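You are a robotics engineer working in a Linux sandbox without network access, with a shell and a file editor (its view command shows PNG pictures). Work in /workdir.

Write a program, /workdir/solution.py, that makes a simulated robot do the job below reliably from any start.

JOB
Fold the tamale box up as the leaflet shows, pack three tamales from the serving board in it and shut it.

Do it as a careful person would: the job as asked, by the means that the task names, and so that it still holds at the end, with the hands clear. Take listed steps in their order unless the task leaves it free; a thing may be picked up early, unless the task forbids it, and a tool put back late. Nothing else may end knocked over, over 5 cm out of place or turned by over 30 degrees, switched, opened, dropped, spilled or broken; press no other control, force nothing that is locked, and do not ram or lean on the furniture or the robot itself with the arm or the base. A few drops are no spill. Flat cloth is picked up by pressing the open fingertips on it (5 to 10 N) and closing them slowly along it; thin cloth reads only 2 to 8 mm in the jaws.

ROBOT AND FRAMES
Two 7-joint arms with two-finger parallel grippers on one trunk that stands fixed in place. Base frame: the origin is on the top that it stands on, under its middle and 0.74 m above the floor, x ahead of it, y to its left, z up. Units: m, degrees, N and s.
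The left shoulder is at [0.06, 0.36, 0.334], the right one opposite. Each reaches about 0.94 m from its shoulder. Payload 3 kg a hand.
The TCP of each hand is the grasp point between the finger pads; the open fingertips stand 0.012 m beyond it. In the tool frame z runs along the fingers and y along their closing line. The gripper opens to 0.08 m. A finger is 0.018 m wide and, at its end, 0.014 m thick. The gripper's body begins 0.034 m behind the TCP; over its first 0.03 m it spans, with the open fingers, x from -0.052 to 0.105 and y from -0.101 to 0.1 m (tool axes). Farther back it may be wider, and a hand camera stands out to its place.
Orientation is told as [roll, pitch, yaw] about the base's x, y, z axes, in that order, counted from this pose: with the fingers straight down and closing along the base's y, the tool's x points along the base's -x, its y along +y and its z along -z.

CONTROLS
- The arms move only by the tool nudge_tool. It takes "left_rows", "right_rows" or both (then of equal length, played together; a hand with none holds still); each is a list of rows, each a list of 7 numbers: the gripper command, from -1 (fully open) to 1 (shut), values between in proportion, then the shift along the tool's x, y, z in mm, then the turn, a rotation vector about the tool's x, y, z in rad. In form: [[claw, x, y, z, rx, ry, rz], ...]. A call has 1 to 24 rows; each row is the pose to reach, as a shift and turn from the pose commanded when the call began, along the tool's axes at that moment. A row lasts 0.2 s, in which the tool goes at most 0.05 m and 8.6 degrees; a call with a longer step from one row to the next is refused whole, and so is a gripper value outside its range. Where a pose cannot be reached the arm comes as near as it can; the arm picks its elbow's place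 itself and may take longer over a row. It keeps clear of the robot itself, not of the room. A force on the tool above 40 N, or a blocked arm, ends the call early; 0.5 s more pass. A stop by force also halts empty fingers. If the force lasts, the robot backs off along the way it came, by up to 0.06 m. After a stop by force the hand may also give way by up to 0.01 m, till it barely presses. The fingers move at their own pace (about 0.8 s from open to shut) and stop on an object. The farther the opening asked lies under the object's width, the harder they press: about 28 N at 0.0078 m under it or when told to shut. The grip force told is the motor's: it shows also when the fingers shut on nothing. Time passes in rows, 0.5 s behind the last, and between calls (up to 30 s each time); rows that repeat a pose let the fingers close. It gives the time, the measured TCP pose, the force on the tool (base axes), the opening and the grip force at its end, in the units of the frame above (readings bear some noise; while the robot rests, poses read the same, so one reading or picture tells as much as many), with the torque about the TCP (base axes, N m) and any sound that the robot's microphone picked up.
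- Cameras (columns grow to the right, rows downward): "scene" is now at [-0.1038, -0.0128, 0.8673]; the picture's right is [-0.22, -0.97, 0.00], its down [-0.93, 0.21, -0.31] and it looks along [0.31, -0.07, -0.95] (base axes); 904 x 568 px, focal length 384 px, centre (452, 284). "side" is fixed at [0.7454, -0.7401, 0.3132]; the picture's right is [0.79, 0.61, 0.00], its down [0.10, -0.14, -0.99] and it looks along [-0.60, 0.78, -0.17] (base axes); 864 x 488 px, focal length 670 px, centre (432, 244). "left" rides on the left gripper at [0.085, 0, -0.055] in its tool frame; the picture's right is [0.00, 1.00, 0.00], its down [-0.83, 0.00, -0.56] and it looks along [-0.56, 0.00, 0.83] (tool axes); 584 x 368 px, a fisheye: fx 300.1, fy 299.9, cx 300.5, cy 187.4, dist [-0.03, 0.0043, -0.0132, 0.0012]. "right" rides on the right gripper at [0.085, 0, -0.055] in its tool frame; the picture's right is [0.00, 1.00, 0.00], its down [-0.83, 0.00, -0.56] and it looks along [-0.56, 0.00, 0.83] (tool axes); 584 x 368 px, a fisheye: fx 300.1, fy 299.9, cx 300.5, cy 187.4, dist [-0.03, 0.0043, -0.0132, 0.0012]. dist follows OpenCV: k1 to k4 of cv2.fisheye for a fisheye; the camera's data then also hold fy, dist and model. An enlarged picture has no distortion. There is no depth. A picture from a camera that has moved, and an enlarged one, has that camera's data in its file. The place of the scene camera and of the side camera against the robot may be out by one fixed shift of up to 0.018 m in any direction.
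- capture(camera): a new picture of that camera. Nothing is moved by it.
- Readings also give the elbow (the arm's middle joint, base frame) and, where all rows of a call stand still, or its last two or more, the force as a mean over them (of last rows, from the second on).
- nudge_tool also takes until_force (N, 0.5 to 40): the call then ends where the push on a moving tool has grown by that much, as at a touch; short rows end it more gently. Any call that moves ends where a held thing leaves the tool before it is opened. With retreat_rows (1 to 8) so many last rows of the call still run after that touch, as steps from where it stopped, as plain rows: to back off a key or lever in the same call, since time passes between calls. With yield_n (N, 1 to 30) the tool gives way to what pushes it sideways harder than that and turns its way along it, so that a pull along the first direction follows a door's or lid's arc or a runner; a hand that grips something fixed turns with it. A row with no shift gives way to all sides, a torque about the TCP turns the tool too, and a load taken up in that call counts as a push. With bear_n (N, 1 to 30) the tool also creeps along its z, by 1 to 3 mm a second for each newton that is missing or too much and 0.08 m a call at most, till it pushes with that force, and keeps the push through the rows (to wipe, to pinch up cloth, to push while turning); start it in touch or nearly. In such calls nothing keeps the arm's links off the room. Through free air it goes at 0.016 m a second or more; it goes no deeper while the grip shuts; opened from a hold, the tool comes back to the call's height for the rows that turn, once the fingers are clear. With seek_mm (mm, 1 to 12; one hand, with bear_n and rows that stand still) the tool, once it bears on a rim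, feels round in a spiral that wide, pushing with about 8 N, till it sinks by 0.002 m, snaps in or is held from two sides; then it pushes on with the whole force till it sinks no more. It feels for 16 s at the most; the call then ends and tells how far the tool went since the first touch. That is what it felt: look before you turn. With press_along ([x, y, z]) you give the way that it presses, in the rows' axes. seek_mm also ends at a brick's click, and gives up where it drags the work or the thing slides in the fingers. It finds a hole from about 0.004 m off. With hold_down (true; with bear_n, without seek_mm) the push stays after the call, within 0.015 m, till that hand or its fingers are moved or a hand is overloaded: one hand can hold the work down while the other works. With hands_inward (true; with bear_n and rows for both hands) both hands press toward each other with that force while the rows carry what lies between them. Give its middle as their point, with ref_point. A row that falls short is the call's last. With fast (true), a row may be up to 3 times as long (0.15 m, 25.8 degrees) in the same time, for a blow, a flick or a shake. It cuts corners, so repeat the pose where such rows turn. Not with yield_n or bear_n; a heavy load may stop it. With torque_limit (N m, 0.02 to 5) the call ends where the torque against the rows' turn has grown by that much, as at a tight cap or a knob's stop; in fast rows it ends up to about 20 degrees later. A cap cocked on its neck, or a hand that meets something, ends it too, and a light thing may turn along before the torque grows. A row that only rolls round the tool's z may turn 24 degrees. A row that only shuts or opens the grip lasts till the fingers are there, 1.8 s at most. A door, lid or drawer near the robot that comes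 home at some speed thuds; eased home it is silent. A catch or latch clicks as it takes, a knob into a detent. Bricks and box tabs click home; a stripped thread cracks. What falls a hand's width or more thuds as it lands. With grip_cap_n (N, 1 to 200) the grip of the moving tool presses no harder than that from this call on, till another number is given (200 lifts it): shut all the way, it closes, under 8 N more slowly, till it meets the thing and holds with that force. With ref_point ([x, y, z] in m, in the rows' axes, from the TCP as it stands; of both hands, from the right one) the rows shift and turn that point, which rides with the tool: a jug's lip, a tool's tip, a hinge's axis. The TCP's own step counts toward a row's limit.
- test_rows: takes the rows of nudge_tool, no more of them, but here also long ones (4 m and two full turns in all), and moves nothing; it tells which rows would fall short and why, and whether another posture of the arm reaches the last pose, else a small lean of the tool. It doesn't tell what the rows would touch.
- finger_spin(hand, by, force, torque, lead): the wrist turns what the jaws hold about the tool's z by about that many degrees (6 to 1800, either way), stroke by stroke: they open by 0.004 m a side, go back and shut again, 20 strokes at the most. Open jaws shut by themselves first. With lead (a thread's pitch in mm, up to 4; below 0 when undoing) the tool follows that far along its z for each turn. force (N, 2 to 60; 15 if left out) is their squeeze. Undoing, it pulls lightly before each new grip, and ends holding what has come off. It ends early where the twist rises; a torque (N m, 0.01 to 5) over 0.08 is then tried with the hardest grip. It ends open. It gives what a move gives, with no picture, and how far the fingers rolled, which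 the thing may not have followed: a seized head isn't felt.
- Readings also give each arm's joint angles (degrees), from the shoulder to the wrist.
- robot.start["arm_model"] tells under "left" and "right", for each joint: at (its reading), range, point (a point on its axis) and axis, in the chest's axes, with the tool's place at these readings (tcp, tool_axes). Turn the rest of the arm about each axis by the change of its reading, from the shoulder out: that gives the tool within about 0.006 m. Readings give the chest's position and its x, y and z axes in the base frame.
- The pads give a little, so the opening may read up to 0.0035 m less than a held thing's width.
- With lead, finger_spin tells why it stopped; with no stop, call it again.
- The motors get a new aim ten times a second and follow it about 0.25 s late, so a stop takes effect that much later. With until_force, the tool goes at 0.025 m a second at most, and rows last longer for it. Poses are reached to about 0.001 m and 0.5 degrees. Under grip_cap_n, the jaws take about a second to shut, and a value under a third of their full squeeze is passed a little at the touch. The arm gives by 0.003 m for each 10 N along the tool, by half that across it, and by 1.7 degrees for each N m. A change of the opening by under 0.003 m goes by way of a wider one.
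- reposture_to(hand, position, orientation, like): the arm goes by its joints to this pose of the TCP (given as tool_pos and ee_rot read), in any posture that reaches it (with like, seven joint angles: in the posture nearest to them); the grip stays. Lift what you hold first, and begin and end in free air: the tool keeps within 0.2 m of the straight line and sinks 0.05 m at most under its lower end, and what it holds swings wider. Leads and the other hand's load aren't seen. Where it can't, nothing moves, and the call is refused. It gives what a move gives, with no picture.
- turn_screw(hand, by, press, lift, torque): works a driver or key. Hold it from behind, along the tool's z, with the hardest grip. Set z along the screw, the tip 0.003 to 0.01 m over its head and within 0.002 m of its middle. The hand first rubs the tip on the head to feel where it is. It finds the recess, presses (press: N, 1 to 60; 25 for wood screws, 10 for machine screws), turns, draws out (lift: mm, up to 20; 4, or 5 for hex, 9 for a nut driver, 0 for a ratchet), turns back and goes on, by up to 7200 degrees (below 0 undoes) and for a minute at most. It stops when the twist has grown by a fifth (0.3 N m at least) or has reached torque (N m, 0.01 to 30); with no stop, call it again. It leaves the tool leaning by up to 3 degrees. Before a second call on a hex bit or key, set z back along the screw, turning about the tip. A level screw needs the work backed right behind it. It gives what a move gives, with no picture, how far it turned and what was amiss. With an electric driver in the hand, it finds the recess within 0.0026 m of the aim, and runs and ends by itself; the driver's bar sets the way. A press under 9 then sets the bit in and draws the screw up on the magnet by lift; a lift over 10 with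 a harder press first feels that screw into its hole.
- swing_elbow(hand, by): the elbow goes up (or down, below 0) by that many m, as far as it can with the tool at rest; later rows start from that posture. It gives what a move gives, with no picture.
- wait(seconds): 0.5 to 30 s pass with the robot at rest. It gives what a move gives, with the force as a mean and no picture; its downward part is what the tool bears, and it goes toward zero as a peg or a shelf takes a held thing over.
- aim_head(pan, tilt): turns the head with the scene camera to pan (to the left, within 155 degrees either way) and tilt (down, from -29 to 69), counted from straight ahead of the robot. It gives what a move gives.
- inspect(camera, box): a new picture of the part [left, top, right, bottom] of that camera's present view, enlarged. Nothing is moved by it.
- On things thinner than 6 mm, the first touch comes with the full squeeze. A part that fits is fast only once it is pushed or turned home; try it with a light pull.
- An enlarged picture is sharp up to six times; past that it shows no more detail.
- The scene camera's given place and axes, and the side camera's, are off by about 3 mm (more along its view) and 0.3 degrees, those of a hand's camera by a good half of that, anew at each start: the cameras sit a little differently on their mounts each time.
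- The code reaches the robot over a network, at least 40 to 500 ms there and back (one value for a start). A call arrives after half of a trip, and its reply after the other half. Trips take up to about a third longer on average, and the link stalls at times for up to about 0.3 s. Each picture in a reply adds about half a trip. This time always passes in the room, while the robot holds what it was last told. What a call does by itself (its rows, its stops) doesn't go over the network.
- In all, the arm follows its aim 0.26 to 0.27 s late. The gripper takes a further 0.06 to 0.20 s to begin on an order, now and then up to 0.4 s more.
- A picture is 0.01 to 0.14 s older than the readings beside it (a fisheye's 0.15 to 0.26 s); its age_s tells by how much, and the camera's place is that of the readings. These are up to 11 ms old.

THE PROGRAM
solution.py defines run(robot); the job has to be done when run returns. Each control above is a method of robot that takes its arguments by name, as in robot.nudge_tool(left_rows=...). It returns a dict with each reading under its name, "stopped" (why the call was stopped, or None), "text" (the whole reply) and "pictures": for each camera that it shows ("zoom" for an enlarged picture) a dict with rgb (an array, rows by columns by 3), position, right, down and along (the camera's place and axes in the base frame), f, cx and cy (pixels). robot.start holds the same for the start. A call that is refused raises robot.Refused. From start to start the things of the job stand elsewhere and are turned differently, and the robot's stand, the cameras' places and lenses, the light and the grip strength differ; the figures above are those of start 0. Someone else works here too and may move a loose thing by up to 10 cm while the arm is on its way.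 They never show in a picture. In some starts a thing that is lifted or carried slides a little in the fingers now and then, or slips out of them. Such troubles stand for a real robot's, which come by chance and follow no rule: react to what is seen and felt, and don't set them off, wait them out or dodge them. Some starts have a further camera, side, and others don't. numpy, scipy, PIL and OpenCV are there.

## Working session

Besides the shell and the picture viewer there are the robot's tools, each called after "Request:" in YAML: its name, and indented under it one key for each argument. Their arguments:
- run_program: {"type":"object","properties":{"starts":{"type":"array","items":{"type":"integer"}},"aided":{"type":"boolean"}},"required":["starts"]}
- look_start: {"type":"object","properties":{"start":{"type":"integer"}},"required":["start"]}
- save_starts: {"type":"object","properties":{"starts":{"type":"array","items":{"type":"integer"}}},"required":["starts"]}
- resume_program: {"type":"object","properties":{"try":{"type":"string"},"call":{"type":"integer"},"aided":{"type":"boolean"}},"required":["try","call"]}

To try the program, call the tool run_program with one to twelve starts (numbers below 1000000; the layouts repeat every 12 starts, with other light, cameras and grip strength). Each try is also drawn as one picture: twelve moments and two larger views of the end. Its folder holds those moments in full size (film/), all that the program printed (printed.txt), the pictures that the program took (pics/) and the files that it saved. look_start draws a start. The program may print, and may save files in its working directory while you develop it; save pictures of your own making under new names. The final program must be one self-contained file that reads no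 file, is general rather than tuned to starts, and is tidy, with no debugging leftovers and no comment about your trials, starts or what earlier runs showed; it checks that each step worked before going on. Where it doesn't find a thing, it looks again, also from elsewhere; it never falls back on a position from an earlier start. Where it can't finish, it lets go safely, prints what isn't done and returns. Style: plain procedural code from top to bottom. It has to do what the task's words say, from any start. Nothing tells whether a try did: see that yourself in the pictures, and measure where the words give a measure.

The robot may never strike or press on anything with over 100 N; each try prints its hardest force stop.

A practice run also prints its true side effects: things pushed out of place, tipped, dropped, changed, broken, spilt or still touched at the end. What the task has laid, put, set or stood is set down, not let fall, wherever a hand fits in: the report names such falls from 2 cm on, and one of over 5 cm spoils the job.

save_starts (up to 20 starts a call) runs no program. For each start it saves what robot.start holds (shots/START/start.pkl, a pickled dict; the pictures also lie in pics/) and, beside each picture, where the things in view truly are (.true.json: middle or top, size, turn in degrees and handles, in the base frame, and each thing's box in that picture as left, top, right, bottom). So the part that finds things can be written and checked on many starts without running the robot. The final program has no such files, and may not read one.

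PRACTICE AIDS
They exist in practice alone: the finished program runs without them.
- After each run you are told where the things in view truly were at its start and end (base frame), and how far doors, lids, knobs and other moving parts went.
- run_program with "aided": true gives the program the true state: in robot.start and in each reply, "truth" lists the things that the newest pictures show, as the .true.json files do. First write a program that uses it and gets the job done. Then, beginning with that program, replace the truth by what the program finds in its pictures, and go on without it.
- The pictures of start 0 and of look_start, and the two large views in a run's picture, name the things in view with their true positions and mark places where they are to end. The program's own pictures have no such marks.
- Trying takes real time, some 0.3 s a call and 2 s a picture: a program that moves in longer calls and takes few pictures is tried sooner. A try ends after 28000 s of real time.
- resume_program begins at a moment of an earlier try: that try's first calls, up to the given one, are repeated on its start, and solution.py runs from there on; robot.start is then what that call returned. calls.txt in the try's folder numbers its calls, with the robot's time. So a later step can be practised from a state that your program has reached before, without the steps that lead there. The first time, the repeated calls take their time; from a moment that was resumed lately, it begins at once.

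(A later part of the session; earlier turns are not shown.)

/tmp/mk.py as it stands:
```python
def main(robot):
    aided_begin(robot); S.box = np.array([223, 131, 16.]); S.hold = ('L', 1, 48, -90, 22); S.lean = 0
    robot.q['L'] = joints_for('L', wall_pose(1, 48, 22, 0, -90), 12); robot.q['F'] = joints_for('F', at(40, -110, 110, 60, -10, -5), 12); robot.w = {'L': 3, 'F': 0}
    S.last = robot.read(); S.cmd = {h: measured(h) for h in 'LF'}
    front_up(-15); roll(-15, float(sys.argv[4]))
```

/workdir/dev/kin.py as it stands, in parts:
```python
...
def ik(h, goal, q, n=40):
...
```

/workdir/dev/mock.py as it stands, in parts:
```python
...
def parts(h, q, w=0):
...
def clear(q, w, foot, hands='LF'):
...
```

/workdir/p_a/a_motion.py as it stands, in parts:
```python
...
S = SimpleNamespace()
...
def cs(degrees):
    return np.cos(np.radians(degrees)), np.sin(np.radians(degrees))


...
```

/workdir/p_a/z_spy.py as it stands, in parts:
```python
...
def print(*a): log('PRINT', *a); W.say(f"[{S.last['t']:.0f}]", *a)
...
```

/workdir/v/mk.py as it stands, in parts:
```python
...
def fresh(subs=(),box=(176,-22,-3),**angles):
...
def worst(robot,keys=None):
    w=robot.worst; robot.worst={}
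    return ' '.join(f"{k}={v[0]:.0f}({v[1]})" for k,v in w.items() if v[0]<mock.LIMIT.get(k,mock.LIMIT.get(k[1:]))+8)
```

```bash
cd /workdir && cat dev/mock.py; f=runs/088_start73; grep -v "^   measure" $f/log.txt | awk '/== fold the back ears/,/== pack/' | grep -E "^==|=[-0-9]+ box|STOP" | sed -E 's/ t=[0-9]+//' | cut -c1-140 | head -70; grep -h -A1 -E "^raise_front.*t=" runs/088_*/log.txt | grep measure | cut -c1-90
```

```text
"""kinematic stand-in: python3 dev/mock.py eN [foot] ; prints clearances per tagged move (canonical frame, m=+1)"""
import sys; sys.path.insert(0, '/workdir/dev')
from kin import *
HAND = np.array([[0, y, -57, 23] for y in np.linspace(-77, 77, 9)] + [[0, y, -82, 28] for y in np.linspace(-72, 72, 7)] + [[-36, 0, -60, 17], [90, 0, -62, 16], [65, 0, -72, 9], [40, 0, -82, 12], [-30, -30, -125, 28]], float)
def parts(h, q, w=0):
    p, R, P, A = fk(h, q); out = {}
    def cap(n, a, b, r): out[n] = np.array([np.r_[x, r] for x in np.linspace(a, b, max(2, int(np.linalg.norm(b - a) / 22)))])
    u = (P[2] - P[1]) / np.linalg.norm(P[2] - P[1]); f = A[4] * np.sign(A[4] @ (P[4] - P[3])); side = -A[5] if h == 'L' else A[5]
    cap('col', P[0] - [0, 0, 300], P[0], 62); cap('l2', P[1] - 60 * A[1], P[1] + 60 * A[1], 60); cap('l3', P[1], P[2] - 70 * u, 60)
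    cap('elb', P[3] - 55 * A[3], P[3] + 55 * A[3], 58); cap('fore', P[4] - 310 * f, P[4] - 210 * f, 58)
    cap('strip', P[4] - 200 * f + 70 * side, P[4] - 60 * f + 80 * side, 28); cap('wrist', P[4] + 70 * side, P[4] - 10 * side, 50)
    z = R[:, 2]; cap('l7', p - 260 * z, p - 140 * z, 44)
    H = np.vstack([HAND[:-1], [[0, s * (w / 2 + 7), zz, 9] for s in (1, -1) for zz in (3, -12, -26)]])
    out['hand'] = np.c_[H[:, :3] @ R.T + p, H[:, 3]]
    return out
def flat(d, keys=None):
    keys = keys or list(d); return np.vstack([d[k] for k in keys]), sum(([k] * len(d[k]) for k in keys), [])
def near(a, b):
    D = np.linalg.norm(a[0][:, None, :3] - b[0][None, :, :3], axis=2) - a[0][:, None, 3] - b[0][None, :, 3]
    i, j = np.unravel_index(D.argmin(), D.shape); return D[i, j], a[1][i] + '/' + b[1][j]
POLES = (np.vstack([np.c_[np.linspace([0, 0, 0], [-104, s * 20, 867], 45), np.full(45, 13)] for s in (1, -1)] + [[[0, 0, z, 37] for z in (10, 35, 60, 85)]]), [''] * 94)
TRAY = {'box': None}
RIM = np.array([[x, -72, 50, 4] for x in np.linspace(-87, 87, 16)] + [[s * 86.5, y, 52, 2] for s in (1, -1) for y in np.linspace(-70, 72, 14)], float)
def clear(q, w, foot, hands='LF'):
    d = {h: parts(h, q[h], w[h]) for h in 'LF'}; a = {h: flat(d[h]) for h in 'LF'}
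    out = {'arms': near(a['L'], a['F'])}
    for h in hands:
        out[h + 'pole'] = near(a[h], POLES)
        out[h + 'self'] = near(flat(d[h], ['strip', 'wrist', 'l7', 'hand']), flat(d[h], ['col', 'l2', 'l3']))
        b = a[h][0]; zc = np.clip((b[:, 2] + 0.5 * (b[:, 0] - foot)) / 1.25, 0, 265)
        e = np.linalg.norm(b[:, :3] - np.c_[foot + 0.5 * zc, np.clip(b[:, 1], -40, 420), zc], axis=1) * np.where((b[:, 0] > foot + 0.5 * b[:, 2]) & (b[:, 2] < 265) & (b[:, 1] > -40), -1, 1) - b[:, 3]
        out[h + 'leaf'] = (e.min(), a[h][1][e.argmin()])
        if TRAY['box'] is not None:
            bx = TRAY['box'](); c_, s_ = np.cos(np.radians(bx[2])), np.sin(np.radians(bx[2])); rim = RIM.copy(); rim[:, :2] = RIM[:, :2] @ [[c_, s_], [-s_, c_]] + bx[:2]
            body = d[h]['hand'][:20]; out[h + 'tray'] = near((body, ['body'] * 16 + ['black', 'cam', 'arm', 'arm']), (rim, [''] * len(rim)))
        out[h + 'table'] = ((d[h]['hand'][:20, 2] - d[h]['hand'][:20, 3]).min(), '')
        m = np.minimum(q[h] - LO, HI - q[h]); out[h + 'lim'] = (m.min(), f'j{m.argmin() + 1}')
    return out
LIMIT = {'arms': 25, 'pole': 24, 'self': 53, 'leaf': 12, 'lim': 6, 'tray': 3, 'table': 8}
class Mock:
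    class Refused(Exception): pass
    def __init__(s, foot=350):
        s.q = {'L': np.array([25.11, 8.71, 4.27, 111.68, -0.74, 59.64, 29.68]), 'F': np.array([1.94, -18.21, 4.53, 147.43, 1.82, 50.75, 5.11])}
        s.w = {'L': 80, 'F': 80}; s.t = 0; s.foot = foot; s.worst = {}; s.start = s.read()
    def read(s):
        r = {'t': s.t, 'stopped': None, 'text': '', 'truth': []}
        for h, n in (('L', 'left'), ('F', 'right')):
            p, R, P, A = fk(h, s.q[h])
            r.update({n + '_tool_pos': p / 1000, n + '_ee_rot': Rot.from_matrix(R @ DOWN).as_euler('xyz', degrees=True), n + '_opening': s.w[h] / 1000,
                      n + '_wrist_force': np.zeros(3), n + '_grasp_force': 0, n + '_joint angles': s.q[h], n + '_elbow': P[3] / 1000})
        return r
    def note(s, hands):
        for k, v in clear(s.q, s.w, s.foot, hands).items():
            if k not in s.worst or v[0] < s.worst[k][0]: s.worst[k] = v
    def nudge_tool(s, left_rows=None, right_rows=None, **kw):
        rows = {h: r for h, r in (('L', left_rows), ('F', right_rows)) if r}; base = {h: fk(h, s.q[h])[:2] for h in rows}; last = None
        for i in range(len(next(iter(rows.values())))):
            for h in rows:
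                r = rows[h][i]; p, R = base[h]; goal = (p + R @ r[1:4], R @ Rot.from_rotvec(r[4:]).as_matrix()); cur = fk(h, s.q[h])[:2]
                n = 1 + int(np.linalg.norm(goal[0] - cur[0]) / 15)
                for t in np.linspace(0, 1, n + 1)[1:]:
                    q = ik(h, between(cur, goal, t), s.q[h])
                    if q is None: s.worst[h + 'lim'] = (-99, 'ik')
                    else: s.q[h] = q
                s.w[h] = (1 - r[0]) * 40
            s.t += 0.2
            qq = np.r_[s.q['L'], s.q['F']]
            if last is None or np.abs(qq - last).max() > 1.5: s.note(list(rows)); last = qq
        s.note(list(rows)); s.t += 0.9
        return s.read()
    def wait(s, seconds): s.t += seconds + 0.5; return s.read()
    def capture(s, camera): return s.read()
    def swing_elbow(s, hand, by):
        h = 'L' if hand == 'left' else 'F'; goal = fk(h, s.q[h])[:2]; z = lambda q: fk(h, q)[2][3][2]; want = z(s.q[h]) + 1000 * by
        prev = None; extra = {}
        for k in range(150):
            v = np.linalg.svd(jac(h, s.q[h])[2])[2][-1]; v = v * (np.sign(v[6] - v[4]) * -np.sign(by) if prev is None else np.sign(v @ prev)); prev = v
            q = ik(h, goal, s.q[h] + 3 * v)
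            if (z(s.q[h]) - want) * np.sign(by) > -5: break
            if by > 0 and z(q) < z(s.q[h]) + 0.15 * (abs(v[0]) < 0.6): extra = {'out of reach': 1}; break
            s.q[h] = q
            if k % 3 == 0: s.note([h])
        s.t += 1.3; return {**s.read(), **extra}
    def reposture_to(s, hand, position, orientation, like):
        h = 'L' if hand == 'left' else 'F'; goal = (1000 * np.array(position), Rot.from_euler('xyz', orientation, degrees=True).as_matrix() @ DOWN)
        q1 = ik(h, goal, like); q0 = s.q[h]
        a = fk(h, q0)[0]; dev = np.zeros(3)
        for t in np.linspace(0, 1, 20):
            s.q[h] = q0 + t * (q1 - q0); s.note([h]); d = fk(h, s.q[h])[0] - a - t * (goal[0] - a); dev = max(dev, d, key=np.linalg.norm)
        if np.linalg.norm(dev) > 40: print('   wander', np.round(dev))
        s.t += 4; return s.read()
    def report(s):
        bad = [f"{k}={v[0]:.0f}({v[1]})" for k, v in s.worst.items() if v[0] < LIMIT.get(k, LIMIT.get(k[1:]))]
        s.worst = {}; return ' '.join(bad)
if __name__ == '__main__':
    exec(open('/workdir/dev/base.py').read()); exec(open('/workdir/dev/ops.py').read()); exec(open(f'/workdir/dev/{sys.argv[1]}.py').read())
    def show(tag, hands):
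        bad = S.robot.report()
        if bad or (tag and len(sys.argv) > 3): print(f"{tag:8s} t={S.last['t']:.0f}", *[f"{h}{np.round(measured(h)[0]).astype(int).tolist()} q{np.round(S.robot.q[h]).astype(int).tolist()}".replace(', ', ',') for h in hands], '!!' * bool(bad), bad)
    def aided_begin(robot): begin(robot, 1); S.box = np.array([139, 133, 6.0]); S.mock = True; S.foot = robot.foot
    def locate(): pass
    def posture(h): pass
    def snap(*a): pass
    real_slide = slide
    def slide(goal, *a): real_slide(goal, *a); S.box = S.box + (goal - S.box) / 1.1
    main(Mock(float(sys.argv[2]) if len(sys.argv) > 2 else 350))
== fold the back ears in.0
hoist:959 F=88,-46,26 f=-0,-0,-0 w=2.7 | F=89 back=-4 box=212,-23,5 up=77 tilt=1
fold_ear:1006 go L  | lid=-3 box=284,-146,33 up=76 tilt=1
fold_ear:1010 L=23,92,25 f=1,1,1 w=39.6 | Fbe=75 box=284,-146,33 up=77 tilt=1
fold_ear:1011 L=46,36,30 f=0,0,0 w=39.4 | Fbe=170 box=284,-145,33 up=76 tilt=1
fold_ear:1013 L=27,97,88 f=0,-1,0 w=39.4 | Fbe=89 box=284,-145,33 up=76 tilt=1
fold_ear:1010 L=-23,92,35 f=-0,0,-0 w=39.4 | Nbe=74 box=296,-120,28 up=76 tilt=1
fold_ear:1011 L=-48,36,42 f=2,0,-1 w=39.1 | Nbe=172 box=295,-121,29 up=77 tilt=1
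fold_ear:1013 L=-27,96,98 f=1,-0,-0 w=39.8 | Nbe=90 box=296,-119,28 up=76 tilt=2
== fold the near wing.8
raise_panel:886 F=-113,206,38 f=1,0,1 w=0.1 | Fw=2 Nw=23 box=178,-23,-3
raise_panel:891 F=-83,206,31 f=-4,-0,-2 w=0.1 | Nw=105 box=178,-22,-3 tilt=1
raise_panel:894 F=-43,207,15 f=-4,1,3 w=0.1 | Nw=166 box=178,-22,-3
raise_panel:897 F=-42,207,12 f=-1,-2,6 w=0.1 | Nw=172 box=178,-22,-3
raise_panel:901 F=-117,207,72 f=-0,0,-0 w=0.1 | Nw=94 box=177,-22,-3
== fold the far wing.0
raise_panel:886 L=107,202,40 f=6,5,8 w=0.0 | Fw=64 box=173,-22,-3
raise_panel:888 L=137,201,25 f=-0,-0,0 w=0.0 | Fw=30 box=173,-22,-3
raise_panel:891 L=78,202,28 f=4,3,-1 w=0.0 | Fw=110 box=173,-22,-3
raise_panel:894 L=52,201,13 f=5,0,3 w=0.0 | Fw=166 box=173,-22,-3
raise_panel:897 L=51,202,10 f=2,-1,11 w=0.0 | Fw=172 box=173,-22,-3
raise_panel:901 L=113,202,72 f=-0,0,-0 w=0.0 | Fw=94 box=173,-22,-3
== fold the flap.3
present_lid:1294 F=87,-45,26 f=0,0,-0 w=2.8 | back=-2 box=341,-312,19 up=107 tilt=42
fold_flap:1305 L=-46,276,19 f=-2,3,2 w=6.1 F=88,-47,26 f=2,-3,-2 w=2.8 | lid=5 flap=47 box=343,-298,19 up=96 tilt=19
   STOP in row 12 (right hand): the held thing left the tool; the commanded pose is now the measured one
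fold_flap:1306 L=-44,256,19 f=-1,2,0 w=5.9 F=86,-46,26 f=1,-1,-1 w=2.8 | lid=3 flap=110 box=341,-288,19 up=83 tilt=6
   STOP in row 7 (right hand): the held thing left the tool; the commanded pose is now the measured one
fold_flap:1307 L=-45,274,19 f=0,1,0 w=4.8 | flap=59 box=342,-289,20 up=83 tilt=6
fold_flap:1308 L=-44,299,57 f=-0,0,-1 w=59.4 | flap=57 box=342,-289,20 up=83 tilt=6
== raise the back wall.9
raise_back:1317 L=-58,35,192 f=-0,1,0 w=75.6 F=86,-46,26 f=-0,-1,-1 w=2.8 | lid=10 box=351,-274,20 up=79 tilt=1
raise_back:1320 L=68,304,180 f=1,1,0 w=75.5 | back=33 box=351,-273,20 up=78 tilt=2
== pack three tamales.9
   measure #33 SLF share=0.38 err [1.3 -3.9 -1.0 -0.0 -0.0] front=42(38) cpu=0.8
   measure #33 SLF share=0.43 err [-1.3 0.5 -0.0 -0.0 -0.0] front=40(39) cpu=0.8
   measure #36 SLF share=0.53 err [-1.5 1.4 0.2 -0.0 -0.0] front=39(40) cpu=0.8
   measure #34 SLF share=0.64 err [0.3 0.3 0.7 -0.0 0.0] front=38(38) cpu=0.8
   measure #34 SLF share=0.48 err [0.2 1.1 0.5 -3.0 2.0] front=40(36) cpu=0.8
   measure #36 SLF share=0.45 err [-0.2 -0.7 -0.1 -0.0 -0.0] front=37(38) cpu=0.8
   measure #39 SLF share=0.50 err [-0.8 -0.1 -0.3 -0.0 -0.0] front=38(38) cpu=0.9
   measure #34 SLF share=0.67 err [-1.0 -0.0 -0.6 -0.0 -0.0] front=35(37) cpu=0.8
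   measure #31 SLF share=0.59 err [-1.1 -0.5 -0.4 -0.0 -0.0] front=40(38) cpu=0.9
   measure #39 SLF share=0.56 err [-1.3 -0.6 -0.3 -0.0 -0.0] front=39(38) cpu=0.8
   measure #30 SLF share=0.31 err [-0.0 -0.5 -1.3 -0.0 -0.0] front=38(37) cpu=0.9
   measure #39 SLF share=0.62 err [-0.0 -0.6 0.1 -0.0 -0.0] front=38(38) cpu=0.8
```

```bash
cd /workdir && cat > v/o1.py <<'P'
"""search hand angles for the back ears on the table"""
import sys,time; sys.path.insert(0,'/workdir/v')
from mk import *
import kin
from scipy.optimize import minimize
g,robot=fresh(box=(200,80,0)); S=g['S']; cs=g['cs']; X,Y,Z=np.eye(3)
LIM=dict(mock.LIMIT,card=3)
def sweep(side,wall,angles):
    def post(a,gap=0,h=16):
        c,n=cs(wall-14*max(0,a-90)/80); up,inward=np.array([side*c,0,n]),np.array([-side*n,0,c])
        c,n=cs(a); along,face=c*Y+n*inward,n*Y-c*inward
        return g['against'](np.array([side*86.5,71,1.5])+h*up+40*along+(1.5+gap)*face,[face],*angles)
    g0=8 if side>0 else 20
    return [post(0,g0,95),post(0,g0,55),post(0,g0,26),post(40,0,20),post(65),post(90),post(130),post(175)]
def score(folder,side,v,verbose=False):
    holder='L' if folder=='F' else 'F'
    g['place'](v[:3]); S.box.update(far=64,near=80,far_front_ear=68,near_front_ear=64,far_back_ear=0,near_back_ear=90 if side>0 else -18)
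    path=sweep(side,64 if side>0 else 80,v[3:6]); hp=g['against']([v[7],v[8],2],[Z],*v[9:12])
    q={folder:g['joints_for'](folder,path[0],v[6])}; up=g['shifted'](hp,z=80); q[holder]=g['joints_for'](holder,up,v[12])
    w={'L':0,'F':0}; worst={}
    marks=g['placed'](g['frames'](S.box)); marks=marks[(marks[:,2]>30)]
    def note(qq,hands):
        for k,val in mock.clear(qq,w,360,hands).items():
            if k not in worst or val[0]<worst[k][0]: worst[k]=val
        for h in hands:
            b=mock.parts(h,qq[h])['hand']; b=b if h==holder else b[:20]
            d=(np.linalg.norm(b[:,None,:3]-marks[None],axis=2)-b[:,None,3]).min()
            if d<worst.get(h+'card',(999,))[0]: worst[h+'card']=(d,'')
    note({holder:q[holder],folder:robot.q[folder]},holder)
    q[holder]=kin.ik(holder,hp,q[holder])
    if q[holder] is None: return 1e3
    for i,p in enumerate(path):
        q[folder]=kin.ik(folder,p,q[folder])
        if q[folder] is None: return 1e3
        note(q,'LF' if i==0 else folder)
    m={k:(val[0]-LIM.get(k,LIM.get(k[1:])))*(2 if 'lim' in k else 1) for k,val in worst.items()}
    if verbose: print(' '.join(f'{k}={val[0]:.0f}({val[1]})' for k,val in worst.items() if m[k]<20),{h:np.round(q[h]).astype(int).tolist() for h in q})
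    return sum(np.exp(-min(x,60)/8) if x>-16 else np.exp(2)*(1+(-16-x)/8) for x in m.values())
def search(f,v0,sig,lo,hi,n=22,pop=30,seed=0):
    r=np.random.default_rng(seed); v=np.array(v0,float); sig=np.array(sig,float); best=(f(v),v)
    for it in range(n):
        P=np.clip(v+sig*r.standard_normal((pop,len(v))),lo,hi); s=np.array([f(p) for p in P]); i=np.argsort(s)[:pop//4]
        if s[i[0]]<best[0]: best=(s[i[0]],P[i[0]])
        sig=0.75*sig+0.25*np.sqrt(((P[i]-v)**2).mean(0)); v=P[i].mean(0)
    return best
if __name__=='__main__':
    which=sys.argv[1]; t=time.time()
    if which=='far':
        lo=[170,72,-8,-90,10,-15,0,-60,-150,-60,-20,-20,0]; hi=[215,135,12,60,35,15,60,50,0,90,20,15,60]
        for v0 in ([200,80,0,0,26,0,30,-40,-30,15,0,0,25],[200,80,0,-30,26,0,30,0,-130,15,0,0,25]):
            s,v=search(lambda v:score('L',1,v),v0,[8,6,3,15,4,4,8,15,20,15,5,5,8],lo,hi); print(round(s,2),np.round(v).astype(int).tolist()); score('L',1,v,True)
    else:
        lo=[170,72,-8,-30,-22,-20,0,0,-150,-120,-10,-20,0]; hi=[225,135,14,120,15,12,60,110,200,60,30,20,60]
        for v0 in ([200,80,0,70,-5,0,38,58,-10,-30,15,0,35],[200,80,0,20,-5,0,38,58,-10,-30,15,0,35],[200,80,0,80,-5,0,38,100,170,-30,25,0,25]):
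            s,v=search(lambda v:score('F',-1,v),v0,[8,6,3,15,4,4,8,12,20,15,5,5,8],lo,hi); print(round(s,2),np.round(v).astype(int).tolist()); score('F',-1,v,True)
    print(time.time()-t)
P
export OMP_NUM_THREADS=1; (timeout 560 python3 v/o1.py far > /tmp/far.txt 2>&1 &) ; timeout 560 python3 v/o1.py near; cat /tmp/far.txt
```

```text
3.2 [190, 96, -1, 76, -14, -6, 42, 101, -10, 20, 17, 5, 52]
arms=34(hand/hand) Lleaf=25(hand) Llim=15(j7) Lcard=-2() Fpole=33(hand/) Fcard=9() {'F': [24, 46, 57, 133, -88, 48, 72], 'L': [-36, 54, 60, 148, -68, 39, 104]}
4.6 [213, 75, 4, 29, 1, 1, 35, 103, 46, -24, 10, 0, 57]
arms=24(hand/hand) Lleaf=16(hand) Lcard=-1() Fpole=27(hand/) Fcard=14() {'F': [22, 41, 51, 136, -63, 35, 90], 'L': [-47, 58, 64, 151, -82, 48, 70]}
1.38 [184, 83, 3, 83, 9, -6, 57, 107, 200, 17, 28, -7, 31]
Lleaf=19(hand) Ltable=26() Llim=11(j4) Lcard=23() Fcard=12() {'F': [6, 60, 63, 136, -81, 41, 45], 'L': [-53, 31, 55, 160, -44, 43, 65]}
143.7606987953186
1.46 [171, 81, 2, 6, 28, -1, 29, -10, -90, 35, 6, 0, 33]
Fcard=18() Lself=73(strip/l2) Lleaf=22(hand) Llim=10(j4) Lcard=11() {'L': [-30, 36, 58, 154, -29, 36, 66], 'F': [5, 37, 49, 150, -72, 24, 83]}
1.43 [176, 74, 4, -1, 27, -1, 32, -9, -95, 32, 0, 11, 28]
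Fcard=18() Lself=68(strip/l2) Lleaf=22(hand) Llim=10(j4) Lcard=12() {'L': [-31, 38, 59, 154, -33, 35, 63], 'F': [9, 35, 52, 149, -64, 37, 83]}
96.37106013298035
```

```bash
cd /workdir && cat > v/o2.py <<'P'
import sys; sys.path.insert(0,'/workdir/v')
from o1 import *
def score(folder,side,v,verbose=False,pinch=False,W=70):
    holder='L' if folder=='F' else 'F'
    g['place'](v[:3]); S.box.update(far=90+v[10] if pinch else 64,near=80,far_front_ear=0,near_front_ear=-18,far_back_ear=0,near_back_ear=90 if side>0 else -18)
    path=sweep(side,64 if side>0 else 80,v[3:6])
    if pinch: hp=g['on_wall'](dict(hand='L',y=v[8],r=22,lean=v[10],lean_y=v[11])); W=3
    else: hp=g['at'](v[7],v[8],3,*v[9:12])
    q={folder:g['joints_for'](folder,path[0],v[6])}; up=g['shifted'](hp,z=70); q[holder]=g['joints_for'](holder,up,v[12])
    w={holder:W,folder:0}; worst={}
    marks=g['placed'](g['frames'](S.box)); marks=marks[(marks[:,2]>8)]
    def note(qq,hands):
        for k,val in mock.clear(qq,w,360,hands).items():
            if k not in worst or val[0]<worst[k][0]: worst[k]=val
        for h in hands:
            b=mock.parts(h,qq[h],w[h])['hand']; b=b if h==holder and not pinch else b[:20]
            d=(np.linalg.norm(b[:,None,:3]-marks[None],axis=2)-b[:,None,3]).min()
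            if d<worst.get(h+'card',(999,))[0]: worst[h+'card']=(d,'')
    note({holder:q[holder],folder:robot.q[folder]},holder)
    q[holder]=kin.ik(holder,hp,q[holder])
    if q[holder] is None: return 1e3
    for i,p in enumerate(path):
        q[folder]=kin.ik(folder,p,q[folder])
        if q[folder] is None: return 1e3
        note(q,'LF' if i==0 else folder)
    m={k:(val[0]-LIM.get(k,LIM.get(k[1:])))*(2 if 'lim' in k else 1) for k,val in worst.items()}
    if verbose: print(' '.join(f'{k}={val[0]:.0f}({val[1]})' for k,val in worst.items() if m[k]<20),{h:np.round(q[h]).astype(int).tolist() for h in q})
    return sum(np.exp(-min(x,60)/8) if x>-16 else np.exp(2)*(1+(-16-x)/8) for x in m.values())
if __name__=='__main__':
    which=sys.argv[1]; t=time.time()
    if which=='pinch':
        lo=[170,72,-8,-30,-22,-20,0,0,-50,-120,-25,-20,0]; hi=[225,135,14,120,15,12,60,110,50,60,10,20,60]
        for v0 in ([200,80,0,70,-10,0,38,58,-45,-30,-10,0,35],[200,80,0,10,-10,0,38,58,48,-30,-10,0,25],[200,80,0,10,-10,0,38,58,-45,-30,-10,0,25]):
            s,v=search(lambda v:score('F',-1,v,pinch=True),v0,[8,6,3,15,4,4,8,12,20,15,5,5,8],lo,hi); print(round(s,2),np.round(v).astype(int).tolist()); score('F',-1,v,True,pinch=True)
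    else:
        lo=[170,72,-8,-30,-22,-20,0,0,-170,-120,-10,-20,0]; hi=[225,135,14,120,15,12,60,110,200,60,30,20,60]
        for v0 in ([185,80,0,70,-5,0,38,58,-130,-10,10,0,35],[200,80,0,70,-5,0,38,58,-20,0,5,0,35],[185,80,0,80,-5,0,38,100,190,0,25,0,25]):
            s,v=search(lambda v:score('F',-1,v),v0,[8,6,3,15,4,4,8,12,20,15,5,5,8],lo,hi); print(round(s,2),np.round(v).astype(int).tolist()); score('F',-1,v,True)
    print(time.time()-t)
P
export OMP_NUM_THREADS=1; (timeout 560 python3 v/o2.py pinch > /tmp/far.txt 2>&1 &) ; timeout 560 python3 v/o2.py near; sleep 15; cat /tmp/far.txt
```

```text
2.08 [215, 100, 2, 86, -20, -7, 40, 65, -155, 6, 16, -2, 58]
arms=33(wrist/wrist) Lleaf=31(hand) Llim=16(j7) Lcard=14() Fpole=32(wrist/) Fcard=4() {'F': [25, 44, 55, 133, -93, 49, 63], 'L': [-13, 66, 63, 128, -65, 54, 103]}
2.95 [215, 78, -3, 96, -21, -1, 37, 74, -10, 10, 11, 7, 58]
arms=28(hand/hand) Llim=15(j7) Lcard=4() Fpole=36(wrist/) Fcard=4() {'F': [28, 42, 54, 133, -82, 53, 51], 'L': [-37, 61, 62, 148, -83, 43, 104]}
1.43 [172, 79, -1, 87, 8, -6, 53, 100, 192, 14, 29, 1, 29]
Lleaf=21(l7) Llim=10(j4) Lcard=20() Fcard=13() {'F': [10, 56, 61, 136, -81, 37, 47], 'L': [-51, 31, 52, 161, -38, 37, 55]}
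158.90317249298096
2.09 [170, 92, 0, 100, -15, 2, 51, 71, -26, -12, -10, 8, 60]
arms=33(l2/l7) Lself=65(strip/l2) Lleaf=22(hand) Lcard=15() Fpole=34(wrist/) Fcard=7() {'F': [24, 55, 64, 130, -84, 63, 45], 'L': [-41, 60, 66, 153, -86, 43, 11]}
5.91 [170, 75, 3, 14, 1, 1, 29, 62, 41, 6, -14, -5, 47]
arms=15(col/hand) Lself=70(strip/l2) Lleaf=17(hand) Llim=15(j4) Lcard=15() Fpole=25(wrist/) Flim=10(j7) Fcard=14() {'F': [33, 36, 46, 137, -55, 30, 107], 'L': [-39, 45, 65, 156, -65, 42, 1]}
2.32 [176, 102, 6, 90, -16, 4, 49, 100, -39, -29, -7, 5, 60]
arms=34(l2/l7) Lself=62(strip/l2) Lleaf=21(hand) Lcard=15() Fpole=32(wrist/) Fcard=6() {'F': [25, 53, 62, 129, -82, 63, 49], 'L': [-41, 60, 68, 153, -90, 47, 20]}
153.22455024719238
```

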